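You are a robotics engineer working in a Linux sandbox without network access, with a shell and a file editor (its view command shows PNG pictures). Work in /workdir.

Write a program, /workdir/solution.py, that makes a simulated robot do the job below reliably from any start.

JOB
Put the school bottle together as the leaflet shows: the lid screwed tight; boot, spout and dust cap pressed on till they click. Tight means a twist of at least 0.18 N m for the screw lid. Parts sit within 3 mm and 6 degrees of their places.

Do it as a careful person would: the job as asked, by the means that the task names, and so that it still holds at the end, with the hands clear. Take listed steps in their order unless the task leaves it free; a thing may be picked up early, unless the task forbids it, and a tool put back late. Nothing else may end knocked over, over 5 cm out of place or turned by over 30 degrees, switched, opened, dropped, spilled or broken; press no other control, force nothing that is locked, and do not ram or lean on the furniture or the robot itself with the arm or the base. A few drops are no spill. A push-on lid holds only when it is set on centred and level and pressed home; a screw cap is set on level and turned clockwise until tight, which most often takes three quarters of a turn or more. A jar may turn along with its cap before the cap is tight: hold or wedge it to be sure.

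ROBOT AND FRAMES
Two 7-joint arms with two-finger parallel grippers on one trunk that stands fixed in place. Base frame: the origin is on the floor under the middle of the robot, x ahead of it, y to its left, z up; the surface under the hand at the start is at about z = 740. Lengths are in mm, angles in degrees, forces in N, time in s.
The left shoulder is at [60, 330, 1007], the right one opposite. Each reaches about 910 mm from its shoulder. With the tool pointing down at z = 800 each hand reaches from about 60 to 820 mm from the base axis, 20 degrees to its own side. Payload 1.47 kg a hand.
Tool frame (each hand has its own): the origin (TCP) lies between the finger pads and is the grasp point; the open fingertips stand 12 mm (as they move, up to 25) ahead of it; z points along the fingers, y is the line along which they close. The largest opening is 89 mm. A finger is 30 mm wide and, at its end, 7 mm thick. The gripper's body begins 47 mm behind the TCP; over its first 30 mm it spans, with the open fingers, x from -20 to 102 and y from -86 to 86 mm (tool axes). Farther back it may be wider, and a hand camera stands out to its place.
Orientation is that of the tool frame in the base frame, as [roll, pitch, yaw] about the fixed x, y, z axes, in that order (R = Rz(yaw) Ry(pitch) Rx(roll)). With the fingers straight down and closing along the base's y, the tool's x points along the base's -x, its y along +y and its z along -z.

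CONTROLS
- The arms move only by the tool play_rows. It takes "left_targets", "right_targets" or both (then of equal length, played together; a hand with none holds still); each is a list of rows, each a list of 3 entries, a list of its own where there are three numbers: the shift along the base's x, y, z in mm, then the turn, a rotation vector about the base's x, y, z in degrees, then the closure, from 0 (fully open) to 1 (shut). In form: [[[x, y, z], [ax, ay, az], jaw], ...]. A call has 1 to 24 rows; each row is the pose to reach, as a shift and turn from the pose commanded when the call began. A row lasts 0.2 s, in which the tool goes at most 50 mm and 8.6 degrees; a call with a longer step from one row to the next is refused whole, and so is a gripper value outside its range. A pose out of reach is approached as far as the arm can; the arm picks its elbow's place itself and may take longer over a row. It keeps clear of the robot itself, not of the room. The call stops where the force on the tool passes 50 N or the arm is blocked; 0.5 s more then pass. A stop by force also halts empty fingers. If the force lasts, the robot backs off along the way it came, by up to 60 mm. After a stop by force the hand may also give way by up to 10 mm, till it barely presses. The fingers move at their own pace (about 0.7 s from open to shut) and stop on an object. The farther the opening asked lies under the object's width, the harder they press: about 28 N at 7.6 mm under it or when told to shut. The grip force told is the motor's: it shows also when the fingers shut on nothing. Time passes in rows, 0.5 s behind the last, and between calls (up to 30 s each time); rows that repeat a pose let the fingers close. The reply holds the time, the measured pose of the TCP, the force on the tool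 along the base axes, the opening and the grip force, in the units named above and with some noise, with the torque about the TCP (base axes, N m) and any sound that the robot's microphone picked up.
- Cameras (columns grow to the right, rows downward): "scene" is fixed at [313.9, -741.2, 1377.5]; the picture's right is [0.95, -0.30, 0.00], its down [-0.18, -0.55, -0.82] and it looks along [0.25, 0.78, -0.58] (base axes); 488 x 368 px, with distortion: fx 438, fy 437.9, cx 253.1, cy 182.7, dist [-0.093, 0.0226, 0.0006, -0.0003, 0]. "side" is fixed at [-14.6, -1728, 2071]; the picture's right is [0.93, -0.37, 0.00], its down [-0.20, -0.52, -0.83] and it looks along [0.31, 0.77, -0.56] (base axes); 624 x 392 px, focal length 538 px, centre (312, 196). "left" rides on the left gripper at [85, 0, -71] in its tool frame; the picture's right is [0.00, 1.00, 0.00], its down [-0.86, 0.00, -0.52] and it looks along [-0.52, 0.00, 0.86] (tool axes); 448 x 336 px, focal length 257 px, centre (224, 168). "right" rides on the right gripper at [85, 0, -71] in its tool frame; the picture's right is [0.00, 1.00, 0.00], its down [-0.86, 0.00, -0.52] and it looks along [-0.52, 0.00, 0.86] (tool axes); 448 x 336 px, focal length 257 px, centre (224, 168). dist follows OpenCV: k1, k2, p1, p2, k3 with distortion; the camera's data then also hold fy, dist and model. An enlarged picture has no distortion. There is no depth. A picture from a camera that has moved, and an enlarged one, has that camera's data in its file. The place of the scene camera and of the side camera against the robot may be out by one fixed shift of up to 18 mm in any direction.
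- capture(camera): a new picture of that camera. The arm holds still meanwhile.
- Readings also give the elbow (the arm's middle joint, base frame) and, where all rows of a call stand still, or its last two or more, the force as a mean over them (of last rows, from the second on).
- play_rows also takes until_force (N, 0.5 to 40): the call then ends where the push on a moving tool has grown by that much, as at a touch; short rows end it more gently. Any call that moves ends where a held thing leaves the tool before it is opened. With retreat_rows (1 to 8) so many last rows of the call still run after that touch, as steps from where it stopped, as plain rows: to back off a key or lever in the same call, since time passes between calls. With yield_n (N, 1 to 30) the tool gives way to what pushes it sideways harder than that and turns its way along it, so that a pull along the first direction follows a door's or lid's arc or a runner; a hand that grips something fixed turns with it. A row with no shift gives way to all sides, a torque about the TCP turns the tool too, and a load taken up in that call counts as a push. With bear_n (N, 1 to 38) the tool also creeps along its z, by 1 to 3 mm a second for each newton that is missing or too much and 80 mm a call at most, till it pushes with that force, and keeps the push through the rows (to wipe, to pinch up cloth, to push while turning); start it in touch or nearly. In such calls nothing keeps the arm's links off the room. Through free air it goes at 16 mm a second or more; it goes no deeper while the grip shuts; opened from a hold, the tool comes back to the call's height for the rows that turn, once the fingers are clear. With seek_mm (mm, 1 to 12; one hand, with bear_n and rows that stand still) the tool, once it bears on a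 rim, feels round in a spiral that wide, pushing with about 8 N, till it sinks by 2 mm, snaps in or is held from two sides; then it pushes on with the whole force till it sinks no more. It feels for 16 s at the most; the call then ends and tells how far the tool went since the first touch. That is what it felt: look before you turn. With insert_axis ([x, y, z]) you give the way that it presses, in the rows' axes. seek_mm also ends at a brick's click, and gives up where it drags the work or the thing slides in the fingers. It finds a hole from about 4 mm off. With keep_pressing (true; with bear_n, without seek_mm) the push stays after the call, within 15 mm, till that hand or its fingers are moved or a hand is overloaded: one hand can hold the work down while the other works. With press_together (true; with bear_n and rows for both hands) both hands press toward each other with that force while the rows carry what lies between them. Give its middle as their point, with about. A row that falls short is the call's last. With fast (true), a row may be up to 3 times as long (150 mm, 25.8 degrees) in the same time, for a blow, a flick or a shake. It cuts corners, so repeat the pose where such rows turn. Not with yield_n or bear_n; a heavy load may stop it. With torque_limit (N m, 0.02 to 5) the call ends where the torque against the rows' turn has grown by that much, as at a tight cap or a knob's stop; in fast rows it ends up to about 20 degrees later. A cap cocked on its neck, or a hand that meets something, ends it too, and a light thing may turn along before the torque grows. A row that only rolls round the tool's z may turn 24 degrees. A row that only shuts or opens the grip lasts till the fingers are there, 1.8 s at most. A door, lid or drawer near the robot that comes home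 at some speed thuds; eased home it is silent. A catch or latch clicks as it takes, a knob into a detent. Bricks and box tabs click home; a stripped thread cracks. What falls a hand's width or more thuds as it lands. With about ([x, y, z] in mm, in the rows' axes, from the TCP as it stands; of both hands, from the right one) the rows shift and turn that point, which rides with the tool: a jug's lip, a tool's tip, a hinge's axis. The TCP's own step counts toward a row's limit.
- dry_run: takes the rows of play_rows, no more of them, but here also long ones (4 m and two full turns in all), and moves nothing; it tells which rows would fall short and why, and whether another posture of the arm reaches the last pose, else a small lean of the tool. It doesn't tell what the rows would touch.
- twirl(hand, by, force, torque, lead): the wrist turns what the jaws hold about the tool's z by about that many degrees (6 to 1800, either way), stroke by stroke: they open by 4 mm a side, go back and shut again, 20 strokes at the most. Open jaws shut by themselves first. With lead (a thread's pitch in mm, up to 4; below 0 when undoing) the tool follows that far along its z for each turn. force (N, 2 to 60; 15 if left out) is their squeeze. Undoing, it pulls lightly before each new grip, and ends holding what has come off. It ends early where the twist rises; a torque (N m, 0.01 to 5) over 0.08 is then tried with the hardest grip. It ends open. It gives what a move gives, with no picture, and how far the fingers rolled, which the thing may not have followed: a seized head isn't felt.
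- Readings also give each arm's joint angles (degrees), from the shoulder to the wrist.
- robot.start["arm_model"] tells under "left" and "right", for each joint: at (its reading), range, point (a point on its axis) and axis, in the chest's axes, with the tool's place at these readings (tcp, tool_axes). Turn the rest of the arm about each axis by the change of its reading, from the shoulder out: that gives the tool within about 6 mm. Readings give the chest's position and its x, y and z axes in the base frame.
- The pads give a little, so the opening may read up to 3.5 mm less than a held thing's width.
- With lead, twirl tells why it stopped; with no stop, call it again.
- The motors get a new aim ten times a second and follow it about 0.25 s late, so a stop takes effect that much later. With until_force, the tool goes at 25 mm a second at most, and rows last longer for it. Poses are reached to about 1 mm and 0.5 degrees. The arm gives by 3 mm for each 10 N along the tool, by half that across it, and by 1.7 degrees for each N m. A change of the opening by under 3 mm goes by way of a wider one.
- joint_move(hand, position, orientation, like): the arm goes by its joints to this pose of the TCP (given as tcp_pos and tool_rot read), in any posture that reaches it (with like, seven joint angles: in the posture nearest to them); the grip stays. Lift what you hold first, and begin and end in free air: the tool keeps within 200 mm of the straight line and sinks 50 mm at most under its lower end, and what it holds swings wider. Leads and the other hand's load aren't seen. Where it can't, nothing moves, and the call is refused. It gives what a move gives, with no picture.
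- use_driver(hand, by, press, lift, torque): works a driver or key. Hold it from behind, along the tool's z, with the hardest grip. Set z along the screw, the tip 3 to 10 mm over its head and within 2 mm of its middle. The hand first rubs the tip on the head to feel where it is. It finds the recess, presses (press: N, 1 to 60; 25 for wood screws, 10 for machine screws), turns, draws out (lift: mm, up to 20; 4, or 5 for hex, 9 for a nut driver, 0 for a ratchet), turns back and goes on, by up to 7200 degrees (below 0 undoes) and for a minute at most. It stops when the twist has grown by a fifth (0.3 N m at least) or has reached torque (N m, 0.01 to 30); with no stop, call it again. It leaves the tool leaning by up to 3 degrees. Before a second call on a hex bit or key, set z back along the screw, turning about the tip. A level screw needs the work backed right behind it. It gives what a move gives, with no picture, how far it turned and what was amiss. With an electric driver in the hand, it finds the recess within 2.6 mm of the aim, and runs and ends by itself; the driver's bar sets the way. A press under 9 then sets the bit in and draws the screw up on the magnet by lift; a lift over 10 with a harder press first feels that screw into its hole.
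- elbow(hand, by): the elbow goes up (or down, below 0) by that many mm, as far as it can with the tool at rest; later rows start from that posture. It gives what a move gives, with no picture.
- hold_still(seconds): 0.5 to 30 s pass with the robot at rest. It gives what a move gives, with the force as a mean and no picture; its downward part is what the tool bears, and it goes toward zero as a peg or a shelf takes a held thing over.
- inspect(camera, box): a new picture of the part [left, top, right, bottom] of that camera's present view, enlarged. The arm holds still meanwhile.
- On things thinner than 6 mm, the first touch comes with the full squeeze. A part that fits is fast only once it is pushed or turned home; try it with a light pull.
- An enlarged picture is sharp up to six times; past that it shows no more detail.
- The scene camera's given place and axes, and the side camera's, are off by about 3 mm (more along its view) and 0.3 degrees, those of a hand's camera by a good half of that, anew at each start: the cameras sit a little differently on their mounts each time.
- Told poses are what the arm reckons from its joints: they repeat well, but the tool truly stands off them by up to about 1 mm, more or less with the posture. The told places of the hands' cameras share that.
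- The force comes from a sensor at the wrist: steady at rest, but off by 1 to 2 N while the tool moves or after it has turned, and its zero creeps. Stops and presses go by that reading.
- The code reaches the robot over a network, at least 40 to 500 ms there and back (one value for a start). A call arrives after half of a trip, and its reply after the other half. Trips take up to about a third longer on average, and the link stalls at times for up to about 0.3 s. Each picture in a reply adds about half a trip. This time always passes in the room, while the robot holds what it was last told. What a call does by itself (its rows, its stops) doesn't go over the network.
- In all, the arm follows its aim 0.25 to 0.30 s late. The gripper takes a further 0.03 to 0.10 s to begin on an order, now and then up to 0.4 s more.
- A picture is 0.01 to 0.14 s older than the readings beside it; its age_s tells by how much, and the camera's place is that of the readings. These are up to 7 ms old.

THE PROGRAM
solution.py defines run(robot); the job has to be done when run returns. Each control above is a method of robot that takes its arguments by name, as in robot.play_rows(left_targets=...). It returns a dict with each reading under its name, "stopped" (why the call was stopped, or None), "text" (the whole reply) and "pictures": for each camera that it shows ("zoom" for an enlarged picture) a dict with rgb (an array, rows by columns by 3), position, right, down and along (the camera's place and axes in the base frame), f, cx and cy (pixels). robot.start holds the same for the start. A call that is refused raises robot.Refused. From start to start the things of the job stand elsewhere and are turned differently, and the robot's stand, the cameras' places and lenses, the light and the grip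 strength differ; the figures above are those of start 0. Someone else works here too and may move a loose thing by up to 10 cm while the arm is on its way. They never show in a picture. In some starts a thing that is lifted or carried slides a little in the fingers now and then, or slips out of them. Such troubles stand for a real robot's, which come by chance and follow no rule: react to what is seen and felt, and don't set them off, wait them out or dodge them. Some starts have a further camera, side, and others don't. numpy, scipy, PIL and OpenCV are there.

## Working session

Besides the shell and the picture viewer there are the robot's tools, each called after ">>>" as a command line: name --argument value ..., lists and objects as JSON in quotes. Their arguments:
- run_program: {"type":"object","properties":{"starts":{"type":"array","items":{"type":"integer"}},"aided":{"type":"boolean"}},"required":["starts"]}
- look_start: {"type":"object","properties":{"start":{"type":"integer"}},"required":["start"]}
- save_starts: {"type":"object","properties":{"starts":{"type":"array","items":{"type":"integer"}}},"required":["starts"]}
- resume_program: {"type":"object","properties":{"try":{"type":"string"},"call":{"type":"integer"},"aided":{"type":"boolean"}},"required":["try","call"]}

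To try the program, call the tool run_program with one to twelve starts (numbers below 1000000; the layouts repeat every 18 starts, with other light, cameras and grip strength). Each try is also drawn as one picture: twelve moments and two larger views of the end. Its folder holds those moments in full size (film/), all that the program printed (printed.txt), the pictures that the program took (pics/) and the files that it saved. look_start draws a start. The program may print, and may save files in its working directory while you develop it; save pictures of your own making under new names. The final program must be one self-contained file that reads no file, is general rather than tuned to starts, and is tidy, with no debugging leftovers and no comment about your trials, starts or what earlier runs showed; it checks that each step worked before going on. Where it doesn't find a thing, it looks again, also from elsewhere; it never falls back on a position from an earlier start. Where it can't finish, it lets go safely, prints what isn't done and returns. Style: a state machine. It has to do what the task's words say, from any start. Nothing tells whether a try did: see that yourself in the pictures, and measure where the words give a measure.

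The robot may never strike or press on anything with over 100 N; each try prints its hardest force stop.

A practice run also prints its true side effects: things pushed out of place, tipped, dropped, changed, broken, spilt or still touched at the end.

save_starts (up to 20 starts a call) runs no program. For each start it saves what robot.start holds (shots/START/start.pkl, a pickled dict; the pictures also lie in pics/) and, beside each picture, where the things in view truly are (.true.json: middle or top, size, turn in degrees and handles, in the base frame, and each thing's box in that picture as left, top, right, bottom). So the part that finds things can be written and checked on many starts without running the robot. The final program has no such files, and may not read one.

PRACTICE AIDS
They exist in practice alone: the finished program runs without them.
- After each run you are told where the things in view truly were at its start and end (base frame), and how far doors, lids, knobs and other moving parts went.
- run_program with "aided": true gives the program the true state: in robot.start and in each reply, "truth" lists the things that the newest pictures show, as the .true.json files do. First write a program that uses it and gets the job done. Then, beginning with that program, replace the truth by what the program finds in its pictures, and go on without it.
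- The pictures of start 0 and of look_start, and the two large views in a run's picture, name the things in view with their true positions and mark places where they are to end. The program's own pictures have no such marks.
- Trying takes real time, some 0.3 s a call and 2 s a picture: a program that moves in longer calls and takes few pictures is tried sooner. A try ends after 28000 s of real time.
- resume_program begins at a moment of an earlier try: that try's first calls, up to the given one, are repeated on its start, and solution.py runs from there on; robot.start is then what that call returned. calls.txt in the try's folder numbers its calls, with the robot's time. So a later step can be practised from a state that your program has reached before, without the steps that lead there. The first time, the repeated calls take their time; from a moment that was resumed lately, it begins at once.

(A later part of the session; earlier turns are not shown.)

```bash
cd /workdir; cat src/30_hand.py src/40_arm.py
```

```text
# ---------------------------------------------------------------- the hand and the arm's reach

IMPOSSIBLE = 1000.0  # the cost of a pose that will not do
FULL_OPENING = 88.8
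UPPER_ARM, FOREARM, FOREARM_KINK = 297.7, 351.2, 12.75
WRIST_OFFSET, WRIST_TO_TCP = 76.0, 247.0
CAMERA_PLACE = np.array([85.0, 0.0, -71.0])
CAMERA_AXES = np.array([[0.0, -0.8555, -0.5178], [1.0, 0.0, 0.0], [0.0, -0.5178, 0.8555]])
CAMERA_FOCAL, CAMERA_SIZE = 257.0, np.array([448, 336])


def fingertip(opening):
    """How far the fingertips stand ahead of the TCP; they swing on links as they close."""
    return 12.3 + 55 * (np.cos(np.arcsin(opening / 110 - 0.155)) - 0.76)


def hand_boxes(opening):
    """Boxes in the tool frame that hold the hand, the two fingertips first: box by axis by (low, high)."""
    half, tip = opening / 2, fingertip(opening)
    finger = [((-15, 15), (half, half + 8), (tip - 18, tip)),
              ((-16, 16), (half, half + 14), (tip - 42, tip - 18)),
              ((-16, 16), (half - 4, half + 26), (tip - 58, tip - 42)),
              ((-18, 18), (0, half + 43), (-90, tip - 58))]
    fingers = [box for x, y, z in finger for box in ((x, y, z), (x, (-y[1], -y[0]), z))]
    body = [((-25, 25), (-56, 56), (-90, -47)), ((-39, 39), (-56, 56), (-150, -90)),
            ((-63, -30), (-23, 23), (-137, -85)), ((-48, 48), (-48, 48), (-295, -150))]
    camera = [((68, 113), (-16, 16), (-103, -62)), ((30, 90), (-7, 7), (-150, -85))]
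    return np.array(fingers + body + camera, float)


def corners(boxes):
    return np.array([list(itertools.product(*box)) for box in boxes])


@dataclass(frozen=True)
class Tool:
    """A pose of a tool frame, or a whole array of them."""
    position: np.ndarray
    rotation: np.ndarray

    def __getitem__(self, index):
        return Tool(self.position[index], self.rotation[index])

    @property
    def x(self):
        return self.rotation[..., 0]

    @property
    def z(self):
        return self.rotation[..., 2]

    def shifted(self, shift):
        return Tool(self.position + shift, self.rotation)

    def outward(self, points):
        """Points of the tool frame in the base frame."""
        return points @ np.swapaxes(self.rotation, -1, -2) + self.position[..., None, :]

    def inward(self, points):
        return (points - self.position[..., None, :]) @ self.rotation

    def carried(self, pose):
        """A part's pose in the base frame, from its pose in the tool frame."""
        return pose.moved(self.rotation, self.position)

    def relative(self, pose):
        return pose.moved(self.rotation.T, -self.rotation.T @ self.position)

    def backed(self, distance):
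        return self.shifted(-distance * self.z)

    def holding(self, in_hand, pose):
        """The nearest pose of the tool that has a part, held as in_hand, at that pose."""
        rotation = turned(swing(self.rotation @ in_hand.axis, pose.axis)) @ self.rotation
        return Tool(pose.foot - rotation @ in_hand.foot, rotation)


def posture(shoulder, tool):
    """The arm with its elbow up: the reach it has to spare, the wrist's bend and the last joint's twist."""
    forearm = unit(tool.position - WRIST_TO_TCP * tool.z - shoulder)
    for _ in range(6):
        offset = unit(rejected(forearm, tool.z))
        wrist = tool.position - WRIST_TO_TCP * tool.z - WRIST_OFFSET * offset - shoulder
        far = length(wrist)
        at_wrist = np.arccos(np.clip((FOREARM ** 2 + far ** 2 - UPPER_ARM ** 2) / (2 * FOREARM * far), -1, 1))
        slope = np.arcsin(wrist[..., 2] / far) - at_wrist - np.radians(FOREARM_KINK)
        forearm = bearing(heading(wrist)) * np.cos(slope)[..., None] + UP * np.sin(slope)[..., None]
    twist = np.degrees(np.arctan2(dot(np.cross(tool.x, offset), tool.z), dot(tool.x, offset)))
    return UPPER_ARM + FOREARM - far, angle_between(forearm, tool.z), twist


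def shortfall(value, easy, least):
    """A cost: nothing from easy upward, 4 at the least that will do, and prohibitive below that."""
    return 4 * (np.maximum(easy - value, 0) / (easy - least)) ** 2 + IMPOSSIBLE * (value < least)


def strain(shoulder, tool):
    spare, bend, twist = posture(shoulder, tool)
    wrist = tool.position - WRIST_TO_TCP * tool.z
    off_trunk = np.maximum(wrist[..., 0], np.sign(shoulder[1]) * wrist[..., 1] + 50)
    return (shortfall(spare, 40, 8) + shortfall(bend, 45, 22) + shortfall(-np.abs(twist), -135, -166)
            + shortfall(off_trunk, 300, 210))


def path_between(start, end, extra_turns=0, stride=40.0):
    """Poses at even steps: the tool's z swings the short way while the tool rolls about it."""
    sway = swing(start.z, end.z)
    roll = rotvec_of((turned(sway) @ start.rotation).T @ end.rotation)[2] + 360 * extra_turns
    count = int(max(length(end.position - start.position) / stride, np.hypot(length(sway), roll) / 8)) + 1
    share = np.arange(1, count + 1)[:, None] / count
    return Tool(start.position + share * (end.position - start.position),
                turned(share * sway) @ start.rotation @ turned(share * roll * UP))


# ---------------------------------------------------------------- driving the arms

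MOST_ROWS = 21  # in a call; with more, a row's turn could pass half a circle


class Setback(Exception):
    """Something did not go as planned."""


class NoRoom(Setback):
    """No hand can get where it is needed."""


class Link:
    """Makes the calls to the robot and keeps its newest readings, and whether a click was heard."""

    def __init__(self, robot):
        self.robot = robot
        self.readings = dict(robot.start)
        self.clicked = False

    def call(self, control, **arguments):
        try:
            reply = getattr(self.robot, control)(**arguments)
        except self.robot.Refused as refusal:
            raise Setback(f"{control} was refused: {refusal}") from refusal
        self.readings.update(reply)
        self.clicked |= bool(re.search("^heard.*(snap|click)", reply["text"], re.MULTILINE))
        return reply


class Arm:
    def __init__(self, link, side):
        self.link, self.side = link, side
        self.sign = 1 if side == "left" else -1
        start = link.readings
        self.shoulder = start["chest position"] + np.dot(start["arm_model"][side]["point"][0], start["chest axes"])
        self.aim = self.tool  # the pose last commanded; under load the tool stands off it
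        self.closure = float(np.clip(1 - self.opening / FULL_OPENING, 0, 1))
        self.mount, self.tint, self.calibrated = np.zeros(6), None, False
        self.held, self.in_hand = None, None  # the part in the fingers, and its pose in the tool frame
        self.held_width = 0.0

    def reading(self, name):
        return np.array(self.link.readings[f"{self.side}_{name}"], float)

    @property
    def tool(self):
        return Tool(self.reading("tcp_pos"),
                    Rotation.from_euler("xyz", self.reading("tool_rot"), degrees=True).as_matrix())

    @property
    def opening(self):
        return float(self.reading("width"))

    @property
    def twist(self):
        return self.sign * self.reading("joint angles")[6]

    @property
    def wound_up(self):
        return abs(self.reading("joint angles")[2]) > 70

    @property
    def boxes(self):
        """Boxes in the tool frame that hold the hand and its load."""
        boxes = hand_boxes(self.opening)
        if self.held:
            points = surface(self.held, self.in_hand)
            boxes = np.vstack([boxes, [np.column_stack([points.min(axis=0), points.max(axis=0)])]])
        return boxes

    @property
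    def push(self):
        return self.reading("contact_force")[2]

    @property
    def has_load(self):
        return self.held is not None and self.opening > 3

    @property
    def slipped(self):
        """Whether the part has left the fingers, or they have caught it again where it is narrower."""
        return self.held is not None and abs(self.opening - self.held_width) > 3

    def grips(self, width):
        return -4 < self.opening - width < 2.5 and self.reading("grip_force") > 5

    def play(self, path, **options):
        rows = [[(position - self.aim.position).tolist(), rotvec_of(rotation @ self.aim.rotation.T).tolist(),
                 self.closure] for position, rotation in zip(path.position, path.rotation)]
        reply = self.link.call("play_rows", **{f"{self.side}_targets": rows}, **options)
        fell_short = bool(reply["stopped"]) or "out of reach" in reply["text"]
        self.aim = self.tool if fell_short else path[-1]
        if reply["stopped"]:
            raise Setback(reply["stopped"].split(";")[0])
        if self.slipped:
            raise Setback(f"the {self.held.name} has slipped")
        return not fell_short

    def route(self, start, goal, stride=40.0):
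        """The straight path that rolls the tool the way round which the last joint allows."""
        def worst_twist(path):
            return np.abs(np.unwrap(np.r_[self.twist, posture(self.shoulder, path)[2]], period=360)[1:]).max()

        return min((path_between(start, goal, turns, stride) for turns in (0, -1, 1)), key=worst_twist)

    def move(self, goal, stride=40.0, **options):
        for _ in range(6):
            path = self.route(self.aim, goal, stride)
            if self.play(path[:MOST_ROWS], **options) and len(path.position) <= MOST_ROWS:
                return
        raise Setback(f"the {self.side} hand does not reach where it should")

    def follow(self, waypoints):
        legs = [path_between(start, end) for start, end in zip([self.aim] + waypoints, waypoints)]
        path = Tool(np.vstack([leg.position for leg in legs]), np.vstack([leg.rotation for leg in legs]))
        for first in range(0, len(path.position), MOST_ROWS):
            rows = path[first:first + MOST_ROWS]
            if not self.play(rows):
                self.move(rows[-1])
        self.raise_elbow()

    def raise_elbow(self):
        """The elbow drifts sideways as the tool turns, while all plans reckon with it on top."""
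        if abs(wrap(posture(self.shoulder, self.tool)[2] - self.twist)) > 14:
            self.link.call("elbow", hand=self.side, by=300)
            self.aim = self.tool

    def unwind(self):
        """Turns the shoulder's joints back to their middle; the hand must be in free air."""
        angles = self.reading("joint angles")
        like = [-self.sign * heading(self.tool.position - self.shoulder), 0, 0, angles[3], 0, angles[5], angles[6]]
        self.link.call("joint_move", hand=self.side, position=self.reading("tcp_pos").tolist(),
                       orientation=self.reading("tool_rot").tolist(), like=np.array(like).tolist())
        self.aim = self.tool

    def nudge(self, goal, lowering=None):
        """Takes out a good half of what the tool is off its goal; with lowering, it goes down by that instead."""
        shift = 0.55 * (goal.position - self.tool.position)
        if lowering is not None:
            shift[2] = -lowering
        turn = turned(0.55 * rotvec_of(goal.rotation @ self.tool.rotation.T))
        self.move(Tool(self.aim.position + shift, turn @ self.aim.rotation))

    def settle(self, goal):
        for _ in range(4):
            off = length(goal.position - self.tool.position)
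            if off > 3.2:
                raise Setback(f"something keeps the {self.side} hand off its aim")
            if off < 0.75:
                return
            self.nudge(goal)

    def eased(self, tool):
        """The pose itself, or leaning outward just enough to come within reach."""
        outward = bearing(heading(tool.position - self.shoulder))
        for lean in range(0, 37, 4):
            leaning = Tool(tool.position, turned(lean * np.cross(outward, UP)) @ tool.rotation)
            if posture(self.shoulder, leaning)[0] > 18:
                break
        return leaning

    def travel(self, goal, ceiling):
        """Up, across with hand and load above the ceiling, and down."""
        start = self.aim = self.tool
        points = corners(self.boxes).reshape(-1, 3)
        rotations = np.vstack([self.route(start, goal).rotation, [start.rotation]])
        level = ceiling + 20 - np.min(rotations[:, 2] @ points.T)
        for end in (start, goal):
            if end.position[2] < level - 6:
                self.move(self.eased(Tool(at_height(end.position, level), end.rotation)))
        self.move(goal)
        self.raise_elbow()

    def open(self, opening):
        self.closure = float(np.clip(1 - opening / FULL_OPENING, 0, 1))
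        self.move(self.aim)

    def twirl(self, **options):
        """True if the turning was stopped early."""
        reply = self.link.call("twirl", hand=self.side, **options)
        self.aim = self.tool
        return bool(reply["stopped"])

    def release(self, opening, distance):
        """Takes the load off, opens and backs away."""
        self.held = self.in_hand = None
        self.move(self.tool)
        self.open(opening)
        self.move(self.aim.backed(distance), stride=15)

    def look(self, point=None, span=None, at_load=False):
        """A picture of the hand's camera, enlarged on a ball if one is given."""
        if point is None:
            picture = self.link.call("capture", camera=self.side)["pictures"][self.side]
        else:
            local = (self.tool.inward(point)[0] - CAMERA_PLACE) @ CAMERA_AXES
            depth = max(local[2], 30)
            half = CAMERA_SIZE / 2 * np.clip(2 * CAMERA_FOCAL * span / depth / CAMERA_SIZE[1], 0.2, 1)
            middle = np.clip(CAMERA_SIZE / 2 + CAMERA_FOCAL * local[:2] / depth, half, CAMERA_SIZE - half)
            box = np.round(np.r_[middle - half, middle + half]).astype(int).tolist()
            picture = self.link.call("inspect", camera=self.side, box=box)["pictures"]["zoom"]
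        view = View(picture, self.tint, self.mount)
        self.tint = view.tint
        if not at_load:
            screens = list(corners(hand_boxes(self.opening)[:6] + [-1.5, 1.5]))
            screens += clouds(self.held, self.in_hand) if self.held else []
            view.hidden = view.hull_mask(self.tool.outward(screen) for screen in screens)
        return view

    def look_at(self, shape, pose, margin=10, **options):
        return self.look(pose.point(shape.middle), (LOOP_REACH if shape is RING else shape.span) + margin, **options)
```

```bash
cd /workdir; cat src/50_scene.py src/60_plan.py
```

```text
# ---------------------------------------------------------------- what stands where

LOOP_REACH = 55.0
STANDOFF = 70.0  # the hand lines up this far from a grip and goes straight in from there
MAP = np.moveaxis(np.mgrid[260:900:5, -460:465:5, TABLE_Z:TABLE_Z + 1], 0, -1)[:, :, 0]


def clouds(shape, pose):
    """Points on each convex piece of a part."""
    found = []
    for piece in shape.pieces + shape.bare:
        radii, heights = np.transpose(piece)
        levels = np.linspace(heights[0], heights[-1], int(np.ptp(heights) / 10) + 2)
        rings = zip(np.interp(levels, heights, radii), levels)
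        found.append(circles(rings, pose, int(radii.max()) + 2).reshape(-1, 3))
    if pose.loop is not None:
        grid = np.mgrid[27:LOOP_REACH + 1:7, -14:15:7, 0:9:8].reshape(3, -1).T
        found.append(pose.foot + grid @ [pose.loop, np.cross(pose.axis, pose.loop), pose.axis])
    return found


def surface(shape, pose):
    return np.vstack(clouds(shape, pose))


class Scene:
    def __init__(self):
        self.loose = {}  # the parts that lie about, with their poses
        self.fitted = {}  # the parts of the stack, from the boot up
        self.site = None  # where the stack's axis meets the table
        self.stand = np.zeros((0, 3))
        self.seen_as_table = np.zeros(MAP.shape[:2], bool)
        self.wall_foot, self.wall_normal = np.array([900.0, 0, TABLE_Z]), np.array([-1.0, 0, 0])

    def note_table(self, view):
        """Maps the bare table; where it ends at the back, the leaflet leans away from the robot."""
        pixels = view.project(MAP)
        red, blue, light = (sample(view.logs[..., k], pixels) - view.tint[k] for k in range(3))
        bare = (np.hypot(red, blue) < 0.09) & (light > -0.7) & view.shows(pixels)
        self.seen_as_table |= ndimage.binary_opening(bare, np.ones((4, 4)))
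        middle = np.abs(MAP[0, :, 1]) <= 130
        ys, ends = MAP[0, middle, 1], np.max(MAP[:, middle, 0] * self.seen_as_table[:, middle], axis=0)
        usual = np.abs(ends - np.sort(ends)[len(ends) // 2]) < 30
        if usual.sum() > 20:
            slope, foot = np.polyfit(ys[usual], ends[usual], 1)
            self.wall_foot, self.wall_normal = np.array([foot, 0, TABLE_Z]), unit([-1, slope, 0.4])

    def table_margin(self, points):
        """How far the points lie inside the table's edge; below 0 they lie outside."""
        table = ndimage.binary_fill_holes(ndimage.binary_closing(np.pad(self.seen_as_table, 12), np.ones((9, 9))))
        depth = ndimage.distance_transform_edt(table) - ndimage.distance_transform_edt(~table)
        return 5 * sample(depth, ((np.atleast_2d(points) - MAP[0, 0]) / 5 + 12)[:, 1::-1])

    def note_part(self, shape, pose):
        """The two rings on their pegs also tell where the drying stand's plate and post are."""
        self.loose[shape] = pose
        rings = [self.loose[ring].foot for ring in (RING, SEAL) if ring in self.loose]
        if len(rings) == 2 and all(abs(foot[2] - TABLE_Z - ON_PEG) < 3 for foot in rings) \
                and abs(length(rings[1] - rings[0]) - 76) < 10:
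            ahead, origin = bearing(heading(rings[1] - rings[0])), at_height(rings[1], TABLE_Z)
            plate = np.mgrid[-110:101:10, -35:36:10, 8:9].reshape(3, -1).T @ [ahead, np.cross(UP, ahead), UP]
            post = circles([(11, z) for z in range(10, 61, 10)], Pose(80 * ahead, UP), 10)
            peg = circles([(19, 28)], Pose(-76 * ahead, UP), 16)
            self.stand = origin + np.vstack([plate, post.reshape(-1, 3), peg[0]])

    def could_be_at(self, shape, spot, beyond_edge):
        on_stand = len(self.stand) and length(self.stand[:, :2] - spot[:2]).min() < 8
        in_front = dot(spot - self.wall_foot, self.wall_normal) > 0
        return in_front and self.table_margin(spot)[0] > -beyond_edge and not (shape is SPOUT and on_stand)

    def move_site(self, point):
        shift = at_height(point, TABLE_Z) - self.site
        self.site = self.site + shift
        self.fitted = {shape: pose.shifted(shift) for shape, pose in self.fitted.items()}

    def seated(self, height, loop=None):
        return Pose(self.site + height * UP, UP, loop)

    @property
    def stack_top(self):
        return max([TABLE_Z] + [pose.foot[2] + shape.height for shape, pose in self.fitted.items()])

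    def obstacles(self, *but):
        parts = {**self.loose, **self.fitted}
        return np.vstack([self.stand] + [surface(shape, pose) for shape, pose in parts.items() if shape not in but])

    @property
    def ceiling(self):
        return np.max(self.obstacles()[:, 2], initial=TABLE_Z + 60)

    def low_route(self, arm, goal):
        """Waypoints that keep a load no higher than the things under it ask, so that it has not far to fall."""
        path, obstacles = self.bowed(arm, arm.route(arm.aim, goal, stride=25)), self.obstacles()
        floor = min(arm.aim.position[2], goal.position[2])
        levels = np.full(len(path.position), floor)
        for level in np.arange(floor, self.ceiling + 200, 8):
            tools = Tool(path.position * [1, 1, 0] + level * UP, path.rotation)
            tight = self.clearance(tools, arm.boxes, obstacles) < 16
            if not tight.any():
                break
            levels[tight] = level + 8
        levels = ndimage.maximum_filter1d(np.r_[floor, levels], 3)
        return [arm.eased(Tool(at_height(tool.position, level), tool.rotation))
                for tool, level in zip([arm.aim, *path], levels)] + [goal]

    def bowed(self, arm, path):
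        """The path, bent sideways so that the load passes over bare table as much as it can."""
        share = np.linspace(0, 1, len(path.position) + 1)[1:]
        bow = np.outer(np.sin(np.pi * share), np.cross(UP, path.position[-1] - arm.aim.position))
        things = KDTree(self.obstacles()[:, :2])

        def risk(tools):
            spots = tools.outward(arm.in_hand.point([arm.held.middle]))[:, 0]
            over_things = things.query(spots[:, :2])[0] < arm.held.radius + 5
            risks = 1 + 6 * over_things + 6 * (self.table_margin(spots) < 45) + strain(arm.shoulder, tools) / 20
            return np.sum(risks * length(np.diff(tools.position, axis=0, prepend=[arm.aim.position])[:, :2]))

        return min((path.shifted(depth * bow) for depth in np.linspace(-0.6, 0.6, 13)), key=risk)

    def clearance(self, tools, boxes, obstacles):
        """The least gap between the boxes and the obstacles, the table or the leaflet, for an array of poses."""
        points = tools.outward(corners(boxes).reshape(-1, 3))
        over_table = points[..., 2] - TABLE_Z
        over_table[:, :16] = 30 * (over_table[:, :16] + 1)  # the fingertips may come right down to it
        gap = np.minimum(over_table, dot(points - self.wall_foot, self.wall_normal)).min(axis=1)
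        local = tools.inward(obstacles).astype(np.float32)
        for low, high in np.swapaxes(boxes, 1, 2).astype(np.float32):
            outside = np.maximum(np.maximum(low - local, local - high), 0)
            gap = np.minimum(gap, np.sqrt(np.einsum("npk,npk->np", outside, outside).min(axis=1, initial=1e6)))
        return gap


# ---------------------------------------------------------------- choosing poses

@dataclass(frozen=True)
class Choice:
    cost: float
    arm: Arm
    tool: Tool


def best_of(choices, what):
    best = min(choices, key=lambda choice: choice.cost)
    if best.cost >= IMPOSSIBLE:
        raise NoRoom(f"no hand finds room or reach {what}")
    return best


def total_cost(choices):
    return sum(choice.cost for choice in choices)


def cheapest(scene, arm, tools, costs, opening, obstacles, standoff=0.0, twist=None):
    """Of some poses, the one that best joins its own cost, an easy posture and room on the way in."""
    wanted = arm.twist if twist is None else twist
    costs = costs + strain(arm.shoulder, tools) + 0.2 * strain(arm.shoulder, tools.backed(standoff))
    costs = costs + np.abs(posture(arm.shoulder, tools)[2] - wanted) * (0.002 if twist is None else 0.1)
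    order, best = np.argsort(costs), Choice(IMPOSSIBLE, arm, tools[0])
    for batch in np.array_split(order, len(order) // 12 + 1):
        if costs[batch[0]] >= best.cost:
            break
        gap = np.min([scene.clearance(tools[batch].backed(back), hand_boxes(opening), obstacles)
                      for back in np.arange(0, standoff + 1, 35)], axis=0)
        total = costs[batch] + 2 * shortfall(gap, 28, 3)
        if total.min() < best.cost:
            best = Choice(total.min(), arm, tools[batch[np.argmin(total)]])
    return best


YAWS = turned(np.outer(np.arange(0, 360, 10), UP))
NEW_GRIP_COST = 40.0  # of putting a part down and taking it anew


def grips_around(pose, width, low, pitch):
    """Tool poses all round a part's axis, with the fingers closing across it and reaching down to a height on it."""
    spokes = circles([(1, 0)], Pose(np.zeros(3), pose.axis), 36)[0]
    sin, cos = np.sin(np.radians(pitch)), np.cos(np.radians(pitch))
    x, z = cos * spokes - sin * pose.axis, -cos * pose.axis - sin * spokes
    between_pads = pose.point(low + 10 * max(cos, 0) + 15 * abs(sin))
    return Tool(between_pads - (fingertip(width) - 10) * z, np.stack([x, np.cross(z, x), z], axis=-1))


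def kept_off_table(tools, opening, most):
    """The poses, raised by up to that much where the fingertips would reach below the table."""
    tips = tools.outward(corners(hand_boxes(opening)[:2]).reshape(-1, 3))
    return tools.shifted(np.outer(np.clip(TABLE_Z - tips[..., 2].min(axis=1), 0, most), UP))


def placings(shape, in_hand, pose):
    """Tool poses that have the held part at a pose, turned all round the vertical through its middle."""
    tool, middle = Tool(np.zeros(3), TOOL_DOWN).holding(in_hand, pose), pose.point(shape.middle)
    return Tool(middle + YAWS @ (tool.position - middle), YAWS @ tool.rotation)


def choose_placing(scene, arm, step, in_hand, start):
    """How to hold the part on its seat; the camera had best be on the side away from where it starts."""
    tools = placings(step.part, in_hand, scene.seated(step.seat))
    costs = strain(arm.shoulder, tools.shifted(UP * (scene.stack_top + 20 - TABLE_Z - step.seat)))
    costs = costs + 0.5 * (1 - tools.x @ unit(rejected(scene.site - start, UP)))
    costs = costs + 2 * (1 + arm.sign * tools.z[:, 1]) * length(tools.z[:, :2])  # a level hand comes from its own side
    if in_hand.loop is not None:
        costs = costs + np.abs(tools.rotation @ in_hand.loop)[:, 1]  # and must not meet the loop there
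    return cheapest(scene, arm, tools, costs, step.opening, scene.obstacles(step.part, *scene.fitted))


def choose_resting(scene, arm, spot):
    """How to put the held part down on a spot: upright if the hand can, else on its side."""
    part, choices = arm.held, []
    for (tilt, _), sign in itertools.product(part.rests, (-1, 1)):
        tools = placings(part, arm.in_hand, part.resting(spot, turned([0, sign * tilt, 0]) @ UP))
        tools = kept_off_table(tools, arm.opening, 10)
        choices.append(cheapest(scene, arm, tools, tilt / 3, STEP_OF[part].opening, scene.obstacles(), STANDOFF))
    return best_of(choices, f"to put the {part.name} down")


def choose_grip(scene, arms, step):
    """The hand and grip that do best at picking the part up and at setting it on; the first hand is preferred."""
    pose, choices = scene.loose[step.part], [Choice(IMPOSSIBLE, None, None)]
    obstacles = scene.obstacles(step.part)
    if pose.loop is not None:
        obstacles = np.vstack([obstacles, clouds(step.part, pose)[-1]])
    shallower = min(0.4 * (step.part.height - step.grip_low), 5)
    for higher, pitch, arm in itertools.product((0, shallower), step.pitches, arms):
        cost = 8 * np.log1p(((pitch - step.pitches[0]) / (40 if step.part is STRAW else 20)) ** 2)
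        cost += 0.7 * arms.index(arm) + 25 * (higher > 0)
        if cost < min(choice.cost for choice in choices):
            tools = kept_off_table(grips_around(pose, step.width, step.grip_low + higher, pitch), step.width, 4)
            costs = cost + 8 * tools.rotation[:, 2, 1] ** 2  # the fingers had best close along a level line
            grip = cheapest(scene, arm, tools, costs, step.opening, obstacles, STANDOFF)
            placing = choose_placing(scene, arm, step, grip.tool.relative(pose), pose.foot)
            choices.append(replace(grip, cost=grip.cost + min(placing.cost, NEW_GRIP_COST)))
    return best_of(choices, f"for the {step.part.name}")


def side_grips(scene):
    """Grips on the standing bottle, with the camera below, that leave its top free."""
    return [grips_around(scene.fitted[BOTTLE], STEP_OF[BOTTLE].width, low, pitch)
            for pitch, low in ((65, 60), (65, 68), (70, 72))]


def off_own_side(arm, tools):
    return angle_between(rejected(tools.z, UP), bearing(-70 * arm.sign))


def choose_turning(scene, arm):
    step = STEP_OF[LID]
    tools = grips_around(scene.fitted[LID], step.width, step.grip_low, 0)
    return cheapest(scene, arm, tools, 0.0, step.opening, scene.obstacles(*scene.fitted), twist=60)


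def choose_hold(scene, arms):
    """The hand and grip that steady the bottle while the other hand turns the lid."""
    choices = []
    for (arm, other), tools in itertools.product(itertools.permutations(arms), side_grips(scene)):
        costs = shortfall(-off_own_side(arm, tools), -15, -62) + choose_turning(scene, other).cost
        choices.append(cheapest(scene, arm, tools, costs, FULL_OPENING, scene.obstacles(BOTTLE), 1.5 * STANDOFF))
    return best_of(choices, "to steady the bottle")


def choose_slide(scene, arms, shift):
    """The hand and grip that move the whole stack by a level shift."""
    others = scene.obstacles(*scene.fitted)
    passed = np.vstack([scene.obstacles(BOTTLE)] + [others - share * shift for share in (0.33, 0.67, 1)])
    choices = []
    for arm, tools in itertools.product(arms, side_grips(scene)):
        costs = off_own_side(arm, tools) / 30 + strain(arm.shoulder, tools.shifted(shift))
        choices.append(cheapest(scene, arm, tools, costs, FULL_OPENING, passed, 1.5 * STANDOFF))
    return best_of(choices, "to move the bottle")


def reach_at(arm, spots):
    """What the arm has to spare with its tool upright over a whole stack on these spots."""
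    return posture(arm.shoulder, Tool(spots + 260 * UP, TOOL_DOWN))[0]


def choose_vantage(scene, arm, point, distance, aside, twist=None):
    """A pose from which the camera has the point that far ahead of the TCP and aside toward itself, or farther."""
    outward = bearing(heading(point - arm.shoulder))
    leans, extras, yaws = np.mgrid[0:31:10, 0:151:30, :len(YAWS)].reshape(3, -1)
    rotations = turned(np.outer(leans, np.cross(outward, UP))) @ YAWS[yaws] @ TOOL_DOWN
    tools = Tool(point - aside * rotations[..., 0] - (distance + extras)[:, None] * rotations[..., 2], rotations)
    return cheapest(scene, arm, tools, (leans / 10) ** 2 + extras / 30, arm.opening, scene.obstacles(), twist=twist)


def choose_site(scene, arms, part):
    """Where to stand a part: well inside the table, in reach of both hands, and leaving them room at the others."""
    spots = MAP[24:80:2, 56:130:2].reshape(-1, 3)
    costs = np.full(len(spots), 3.0)
    if part in scene.loose and scene.loose[part].tilt < 2:
        spots, costs = np.vstack([spots, at_height(scene.loose[part].foot, TABLE_Z)]), np.append(costs, 0)
    footprint = part.span if part is STRAW else 35
    margins = scene.table_margin(spots) - footprint
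    costs += shortfall(margins, 85, 3) + 9 * IMPOSSIBLE * (margins < 0) + (spots[:, 1] / 200) ** 2
    costs += sum(shortfall(reach_at(arm, spots), 70, 12) for arm in arms)
    obstacles = KDTree(scene.obstacles(part, *(scene.fitted if part is BOOT else ()))[:, :2])
    gaps = obstacles.query(spots[:, :2])[0] - footprint
    costs += shortfall(gaps, 35, 5) + 9 * IMPOSSIBLE * (gaps < 0)
    for shape, pose in {**scene.loose, **dict(list(scene.fitted.items())[:1])}.items():
        if shape is not part:
            room = 150 if shape is STRAW else 130
            costs += shortfall(length(spots[:, :2] - pose.point(STEP_OF[shape].grip_low)[:2]), room, room - 42)
    if part in scene.fitted:  # the stack goes there just above the table, so the way has to be free
        gaps = obstacles.query(np.linspace(scene.site, spots, 16)[..., :2])[0]
        costs += length(spots - scene.site) / 60 + 9 * IMPOSSIBLE * np.any(gaps < np.minimum(gaps[0], 42), axis=0)
    return spots[np.argmin(costs)]
```

```bash
cd /workdir; sed -n 1,300p src/70_job.py
```

```text
# ---------------------------------------------------------------- the job

class State(Enum):
    SURVEY = auto()
    CALIBRATE = auto()
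    PLAN = auto()
    APPROACH = auto()
    GRASP = auto()
    CARRY = auto()
    SET_ON = auto()
    CHECK = auto()
    PRESS = auto()
    STEADY = auto()
    SCREW = auto()
    PUT_DOWN = auto()
    RECOVER = auto()
    FIND_STACK = auto()
    MAKE_ROOM = auto()
    GIVE_UP = auto()
    LET_GO = auto()
    FINISH = auto()
    END = auto()


WAY_OUT = {State.GIVE_UP: State.LET_GO, State.LET_GO: State.FINISH, State.FINISH: State.END}

# Where the hands look from: x, y, and the heading of the tool's x, which the camera looks away from.
STATIONS = (("left", 520, 230, 90), ("right", 520, -270, -90), ("right", 420, -140, -150), ("right", 600, -150, -40),
            ("right", 520, -230, 90), ("right", 480, -480, 90), ("left", 420, 110, 150), ("left", 600, 150, 40),
            ("left", 520, 190, -90), ("left", 480, 440, -90))
STATION_HEIGHT = 1100.0
SNAG_PUSH = 7.0  # a part that needs more than this on the way to its place has jammed
MOST_JAMS = 3  # with one grip
MOST_ATTEMPTS = 24  # plans, recoveries and searches at one step


class Job:
    def __init__(self, robot):
        self.link = Link(robot)
        self.arms = {side: Arm(self.link, side) for side in ("left", "right")}
        self.arm = self.arms["left"]  # the arm at work
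        self.holder = None  # the arm that steadies the bottle
        self.scene = Scene()
        self.grip = None  # where the tool takes the part
        self.placing = None  # where the tool is when the part sits
        self.pressed = False  # whether the part has been pushed with the fingertips
        self.lid_tight = False
        self.finished = 0  # steps that are done and checked
        self.attempts = [0] * len(STEPS)
        self.jams = 0

    def run(self):
        state = State.SURVEY
        while state is not State.END:
            if state in (State.PLAN, State.RECOVER, State.FIND_STACK):
                self.attempts[self.finished] += 1
                state = state if self.attempts[self.finished] <= MOST_ATTEMPTS else State.GIVE_UP
            try:
                state = getattr(self, state.name.lower())()
            except Setback as setback:
                print(f"{state.name}: {setback}")
                cramped = isinstance(setback, NoRoom) and state in (State.PLAN, State.STEADY)
                state = WAY_OUT.get(state, State.MAKE_ROOM if cramped else State.RECOVER)
        missing = ", ".join(step.part.name for step in STEPS[self.finished:])
        print(f"Not done: {missing}." if missing else "The bottle is put together.")

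    @property
    def step(self):
        return STEPS[self.finished]

    # ------------------------------------------------------------ finding the parts

    def survey(self):
        """Looks over the table from one place after another until all loose parts are found."""
        scene, part, missing = self.scene, self.step.part, [step.part for step in STEPS[self.finished:]]
        for number, (side, x, y, yaw) in enumerate(STATIONS):
            if number >= 2 and not missing:
                break
            arm = self.take_turn(self.arms[side])
            arm.open(FULL_OPENING)
            arm.travel(arm.eased(Tool(np.array([x, y, STATION_HEIGHT]), turned(yaw * UP) @ TOOL_DOWN)), scene.ceiling)
            view = arm.look()
            scene.note_table(view)
            fits = {shape: self.spot(view, shape, shape.rests, 70 if number < 4 else 400) for shape in missing}
            if any(self.attempts) and fits.get(part) and fits[part].quality < SURE_FIT:
                fits[part] = self.examine(part, fits[part])
            for shape, fit in fits.items():
                if fit and fit.quality > GOOD_FIT:
                    scene.note_part(shape, fit.pose)
                    missing.remove(shape)
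        for shape in missing:
            scene.loose.pop(shape, None)
        if part in missing:
            self.attempts[self.finished] += MOST_ATTEMPTS // 2
            raise Setback(f"the {part.name} is nowhere to be seen")
        return State.PLAN if all(arm.calibrated for arm in self.arms.values()) else State.CALIBRATE

    def spot(self, view, shape, rests, beyond_edge=70):
        """The best fit, in an enlarged picture, of a part that is somewhere in a wide view."""
        def allowed(spot):
            return length((spot - view.position)[:2]) < 520 and self.scene.could_be_at(shape, spot, beyond_edge)

        fits = []
        for poses in guesses(view, shape, rests, allowed)[:3]:
            enlarged = self.arm.look_at(shape, poses[0], margin=20)
            fits.append(best_fit(refit([enlarged], shape, pose) for pose in poses))
            if fits[-1].quality > GOOD_FIT:
                return fits[-1]
        return best_fit(fits) if fits else None

    def examine(self, shape, doubtful):
        """Measures a part from two sides, however it lies."""
        point = doubtful.pose.point(shape.middle)
        tour = min(([choose_vantage(self.scene, arm, point, 60 + shape.span, 0, twist) for twist in (-60, 60)]
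                    for arm in self.arms.values()), key=total_cost)
        if total_cost(tour) >= IMPOSSIBLE:
            return doubtful
        views = self.look_around(tour, shape, doubtful.pose, margin=30)
        on_ends = [shape.resting(point, turned([tilt, 0, 0]) @ UP, raised)
                   for tilt, raised in shape.rests if tilt % 180 == 0]
        resting = best_fit(refit(views, shape, pose) for pose in [doubtful.pose] + on_ends)
        askew = fit_askew(views, shape, point, 90 if shape.bore else 180)
        return resting if resting.quality > askew.quality - 0.12 else askew

    def look_around(self, tour, shape, pose, margin=10):
        arm, views = self.take_turn(tour[0].arm), []
        for choice in tour:
            self.go(best_of([choice], f"to look at the {shape.name}").tool)
            views.append(arm.look_at(shape, pose, margin))
        return views

    def measure(self, shape, expected, doubt=8.0, least=GOOD_FIT):
        fit = refit([self.arm.look_at(shape, expected)], shape, expected, doubt)
        if fit.quality < least:
            raise Setback(f"the {shape.name} is not seen where it was")
        return fit.pose

    def calibrate(self):
        for arm in (self.arm, self.other(self.arm)):
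            if not arm.calibrated:
                self.take_turn(arm)
                arm.mount, arm.calibrated = self.measure_mount(), True
        return State.SURVEY

    def measure_mount(self):
        """How the camera sits on the hand, from views of one part from all sides."""
        arm, scene = self.arm, self.scene
        first = 115 if arm.twist > 0 else -115
        stances = ((170, 40, first), (80, 10, first), (80, 10, 0), (80, 10, -first), (215, -20, -first))
        tours = [(shape, [choose_vantage(scene, arm, pose.point(shape.middle), *stance) for stance in stances])
                 for shape, pose in scene.loose.items() if shape in (BOOT, SEAL, LID, CAP) and pose.tilt < 2]
        tours.sort(key=lambda pair: total_cost(pair[1]))
        shape, tour = tours[self.attempts[0] // 2 % len(tours)]
        views = self.look_around(tour, shape, scene.loose[shape])

        def remount(values):
            for view in views:
                view.remount(values[6:])

        spreads = (8, 8, 0.3, 0.05, 0.05, 0.05) + (2, 2, 3, 0.2, 0.2, 0.3)
        fit = fit_outline(views, shape, loosened(scene.loose[shape], 0), spreads, prepare=remount)
        if fit.quality < GOOD_FIT:
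            raise Setback(f"the views of the {shape.name} do not agree")
        return fit.values[6:]

    # ------------------------------------------------------------ picking a part up

    def plan(self):
        scene, part = self.scene, self.step.part
        if part in scene.fitted:
            return State.STEADY
        if part not in scene.loose or not all(arm.calibrated for arm in self.arms.values()):
            return State.SURVEY
        if part is BOOT:
            scene.site = choose_site(scene, self.arms.values(), BOOT)
            if length(scene.site - scene.loose[BOOT].foot) < 3:
                scene.fitted[BOOT] = scene.loose.pop(BOOT)
                return self.advance()
        if all(reach_at(arm, scene.site) < 12 for arm in self.arms.values()):
            raise NoRoom("the stack stands too far away")
        choice = choose_grip(scene, [self.arm, self.other(self.arm)], self.step)
        self.take_turn(choice.arm)
        self.grip = choice.tool
        return State.APPROACH

    def approach(self):
        """Lines up over the part and measures it from there."""
        self.arm.open(self.step.opening)
        self.arm.travel(self.arm.eased(self.grip.backed(STANDOFF)), self.scene.ceiling)
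        return State.GRASP if self.aim_grip(doubt=8) else State.PLAN

    def aim_grip(self, doubt, **options):
        """Moves the planned grip to where the part is now seen; false if that is too far for the plan to hold."""
        part, old = self.step.part, self.grip
        expected = self.scene.loose[part]
        view = self.arm.look_at(part, expected, **options)
        fit = refit([view], part, expected, doubt)
        if fit.quality < SURE_FIT and part.lowest(expected) < TABLE_Z + 30:
            others = guesses(view, part, part.rests, lambda spot: length(spot - expected.point(part.middle)) < 40)
            fit = best_fit([fit] + [refit([view], part, pose) for poses in others[:1] for pose in poses])
        if fit.quality < (0.45 if part is BOTTLE else GOOD_FIT):
            raise Setback(f"the {part.name} is not seen where it was")
        self.scene.note_part(part, fit.pose)
        self.grip = old.holding(old.relative(expected), fit.pose)
        return length(self.grip.position - old.position) < 8 and angle_between(expected.axis, fit.pose.axis) < 15

    def grasp(self):
        arm, step, scene, part = self.arm, self.step, self.scene, self.step.part
        near = self.grip.shifted(2.5 * (scene.loose[part].axis + UP))
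        arm.move(near.backed(STANDOFF - 12))
        arm.move(near, stride=5, until_force=8)
        if not self.aim_grip(doubt=3, at_load=True):
            raise Setback(f"the {part.name} is not between the fingers")
        arm.move(self.grip)
        arm.settle(self.grip)
        arm.open(0)
        if not arm.grips(step.width):
            raise Setback(f"the fingers stopped at {arm.opening:.0f} mm, which is not the {part.name}'s width")
        seen = arm.tool.relative(scene.loose.pop(part))
        arm.held, arm.in_hand = part, replace(seen, foot=seen.foot * [1, 0, 1], axis=unit(seen.axis * [1, 0, 1]))
        arm.held_width, self.jams, self.link.clicked = arm.opening, 0, False
        if self.pressed and self.holds_fast():
            self.link.clicked = True
            arm.release(step.opening, STANDOFF)
            return State.CHECK
        self.pressed = False
        arm.move(arm.aim.shifted(26 * UP), stride=6)
        return State.CARRY

    # ------------------------------------------------------------ fitting it

    def carry(self):
        """Brings the part beside the top of the stack, and measures the stack from there."""
        arm, step, scene = self.arm, self.step, self.scene
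        choice = choose_placing(scene, arm, step, arm.in_hand, arm.tool.position)
        blocks_view = step.part is BOTTLE and arm.in_hand.axis[0] < -0.35
        if blocks_view or choice.cost >= NEW_GRIP_COST:
            return State.PUT_DOWN
        self.placing = choice.tool
        if step.onto:
            if angle_between(self.placing.z, -UP) < 25:
                aside = 66 if step.part is BOTTLE else 50
                beside = self.over_stack().shifted(-aside * unit(rejected(self.placing.x, UP)))
            else:
                beside = self.vantage(110 - min(step.part.span, 35), 45)
            arm.follow(scene.low_route(arm, arm.eased(beside)))
            mark = SEEN_FROM_ABOVE.get(step.onto, step.onto)
            fit = refit([arm.look_at(mark, scene.fitted[step.onto])], mark, scene.fitted[step.onto])
            if fit.quality < GOOD_FIT:
                return State.FIND_STACK
            scene.move_site(fit.pose.point(mark.middle))
        return State.SET_ON

    def set_on(self):
        arm, step, scene = self.arm, self.step, self.scene
        arm.follow(scene.low_route(arm, self.over_stack()))
        self.measure_load()
        arm.move(self.over_stack(6), stride=4, until_force=8)
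        arm.settle(self.over_stack(6))
        gap = self.lower(self.placing, step.push)
        if not self.link.clicked and gap > (4 if step.clicks else 9):
            raise Setback(f"the {step.part.name} stops {gap:.0f} mm above its place")
        arm.release(step.opening, STANDOFF)
        return State.CHECK

    def over_stack(self, gap=22):
        """The tool's pose that has the part's foot that far above the stack."""
        self.placing = self.placing.holding(self.arm.in_hand, self.scene.seated(self.step.seat))
        return self.placing.shifted(UP * (self.scene.stack_top + gap - TABLE_Z - self.step.seat))

    def measure_load(self):
        """Follows a part that has slid or turned between the pads."""
        arm, part, tool = self.arm, self.step.part, self.arm.tool
        expected = tool.carried(arm.in_hand)
        pose_of = loosened(expected, self.step.grip_low + 5, tool.rotation)
        spreads = (4, 0.5, 4, 3 if part.height < 10 else 0.5, 4, 0.5)
        fit = fit_outline([arm.look_at(part, expected, at_load=True)], part, pose_of, spreads)
        slid = np.abs((fit.pose.foot - expected.foot) @ tool.rotation)
        if fit.quality > 0.45 and (slid[0] > 1.2 or slid[2] > 1.8 or abs(fit.values[4]) > 3.8):
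            arm.in_hand = tool.relative(fit.pose)

    def lower(self, goal, push, overshoot=8):
        """Goes down in small steps until the load is felt to sit or heard to click; tells how far above the goal."""
        arm = self.arm
        start, unloaded = arm.tool.position[2], arm.push
        for _ in range(90):
            gap, felt = arm.tool.position[2] - goal.position[2], arm.push - unloaded
            near_seat = -4 < gap < 3.5 + push / 12
            if self.link.clicked or felt > (push if near_seat else min(push, SNAG_PUSH) if gap < 0 else SNAG_PUSH):
                return gap
            if gap < -overshoot:
                break
            entering = arm.tool.position[2] > start - 14
            arm.nudge(goal, lowering=2.0 if entering else np.clip(gap - 14, 1.5, 15))
        raise Setback(f"nothing is felt under the {self.step.part.name}")

    def press(self):
        """Pushes with the fingertips on a part that stands in its place but has not clicked."""
        arm, scene, part = self.arm, self.scene, self.step.part
        opening = 30 if part is BOTTLE else 0
```

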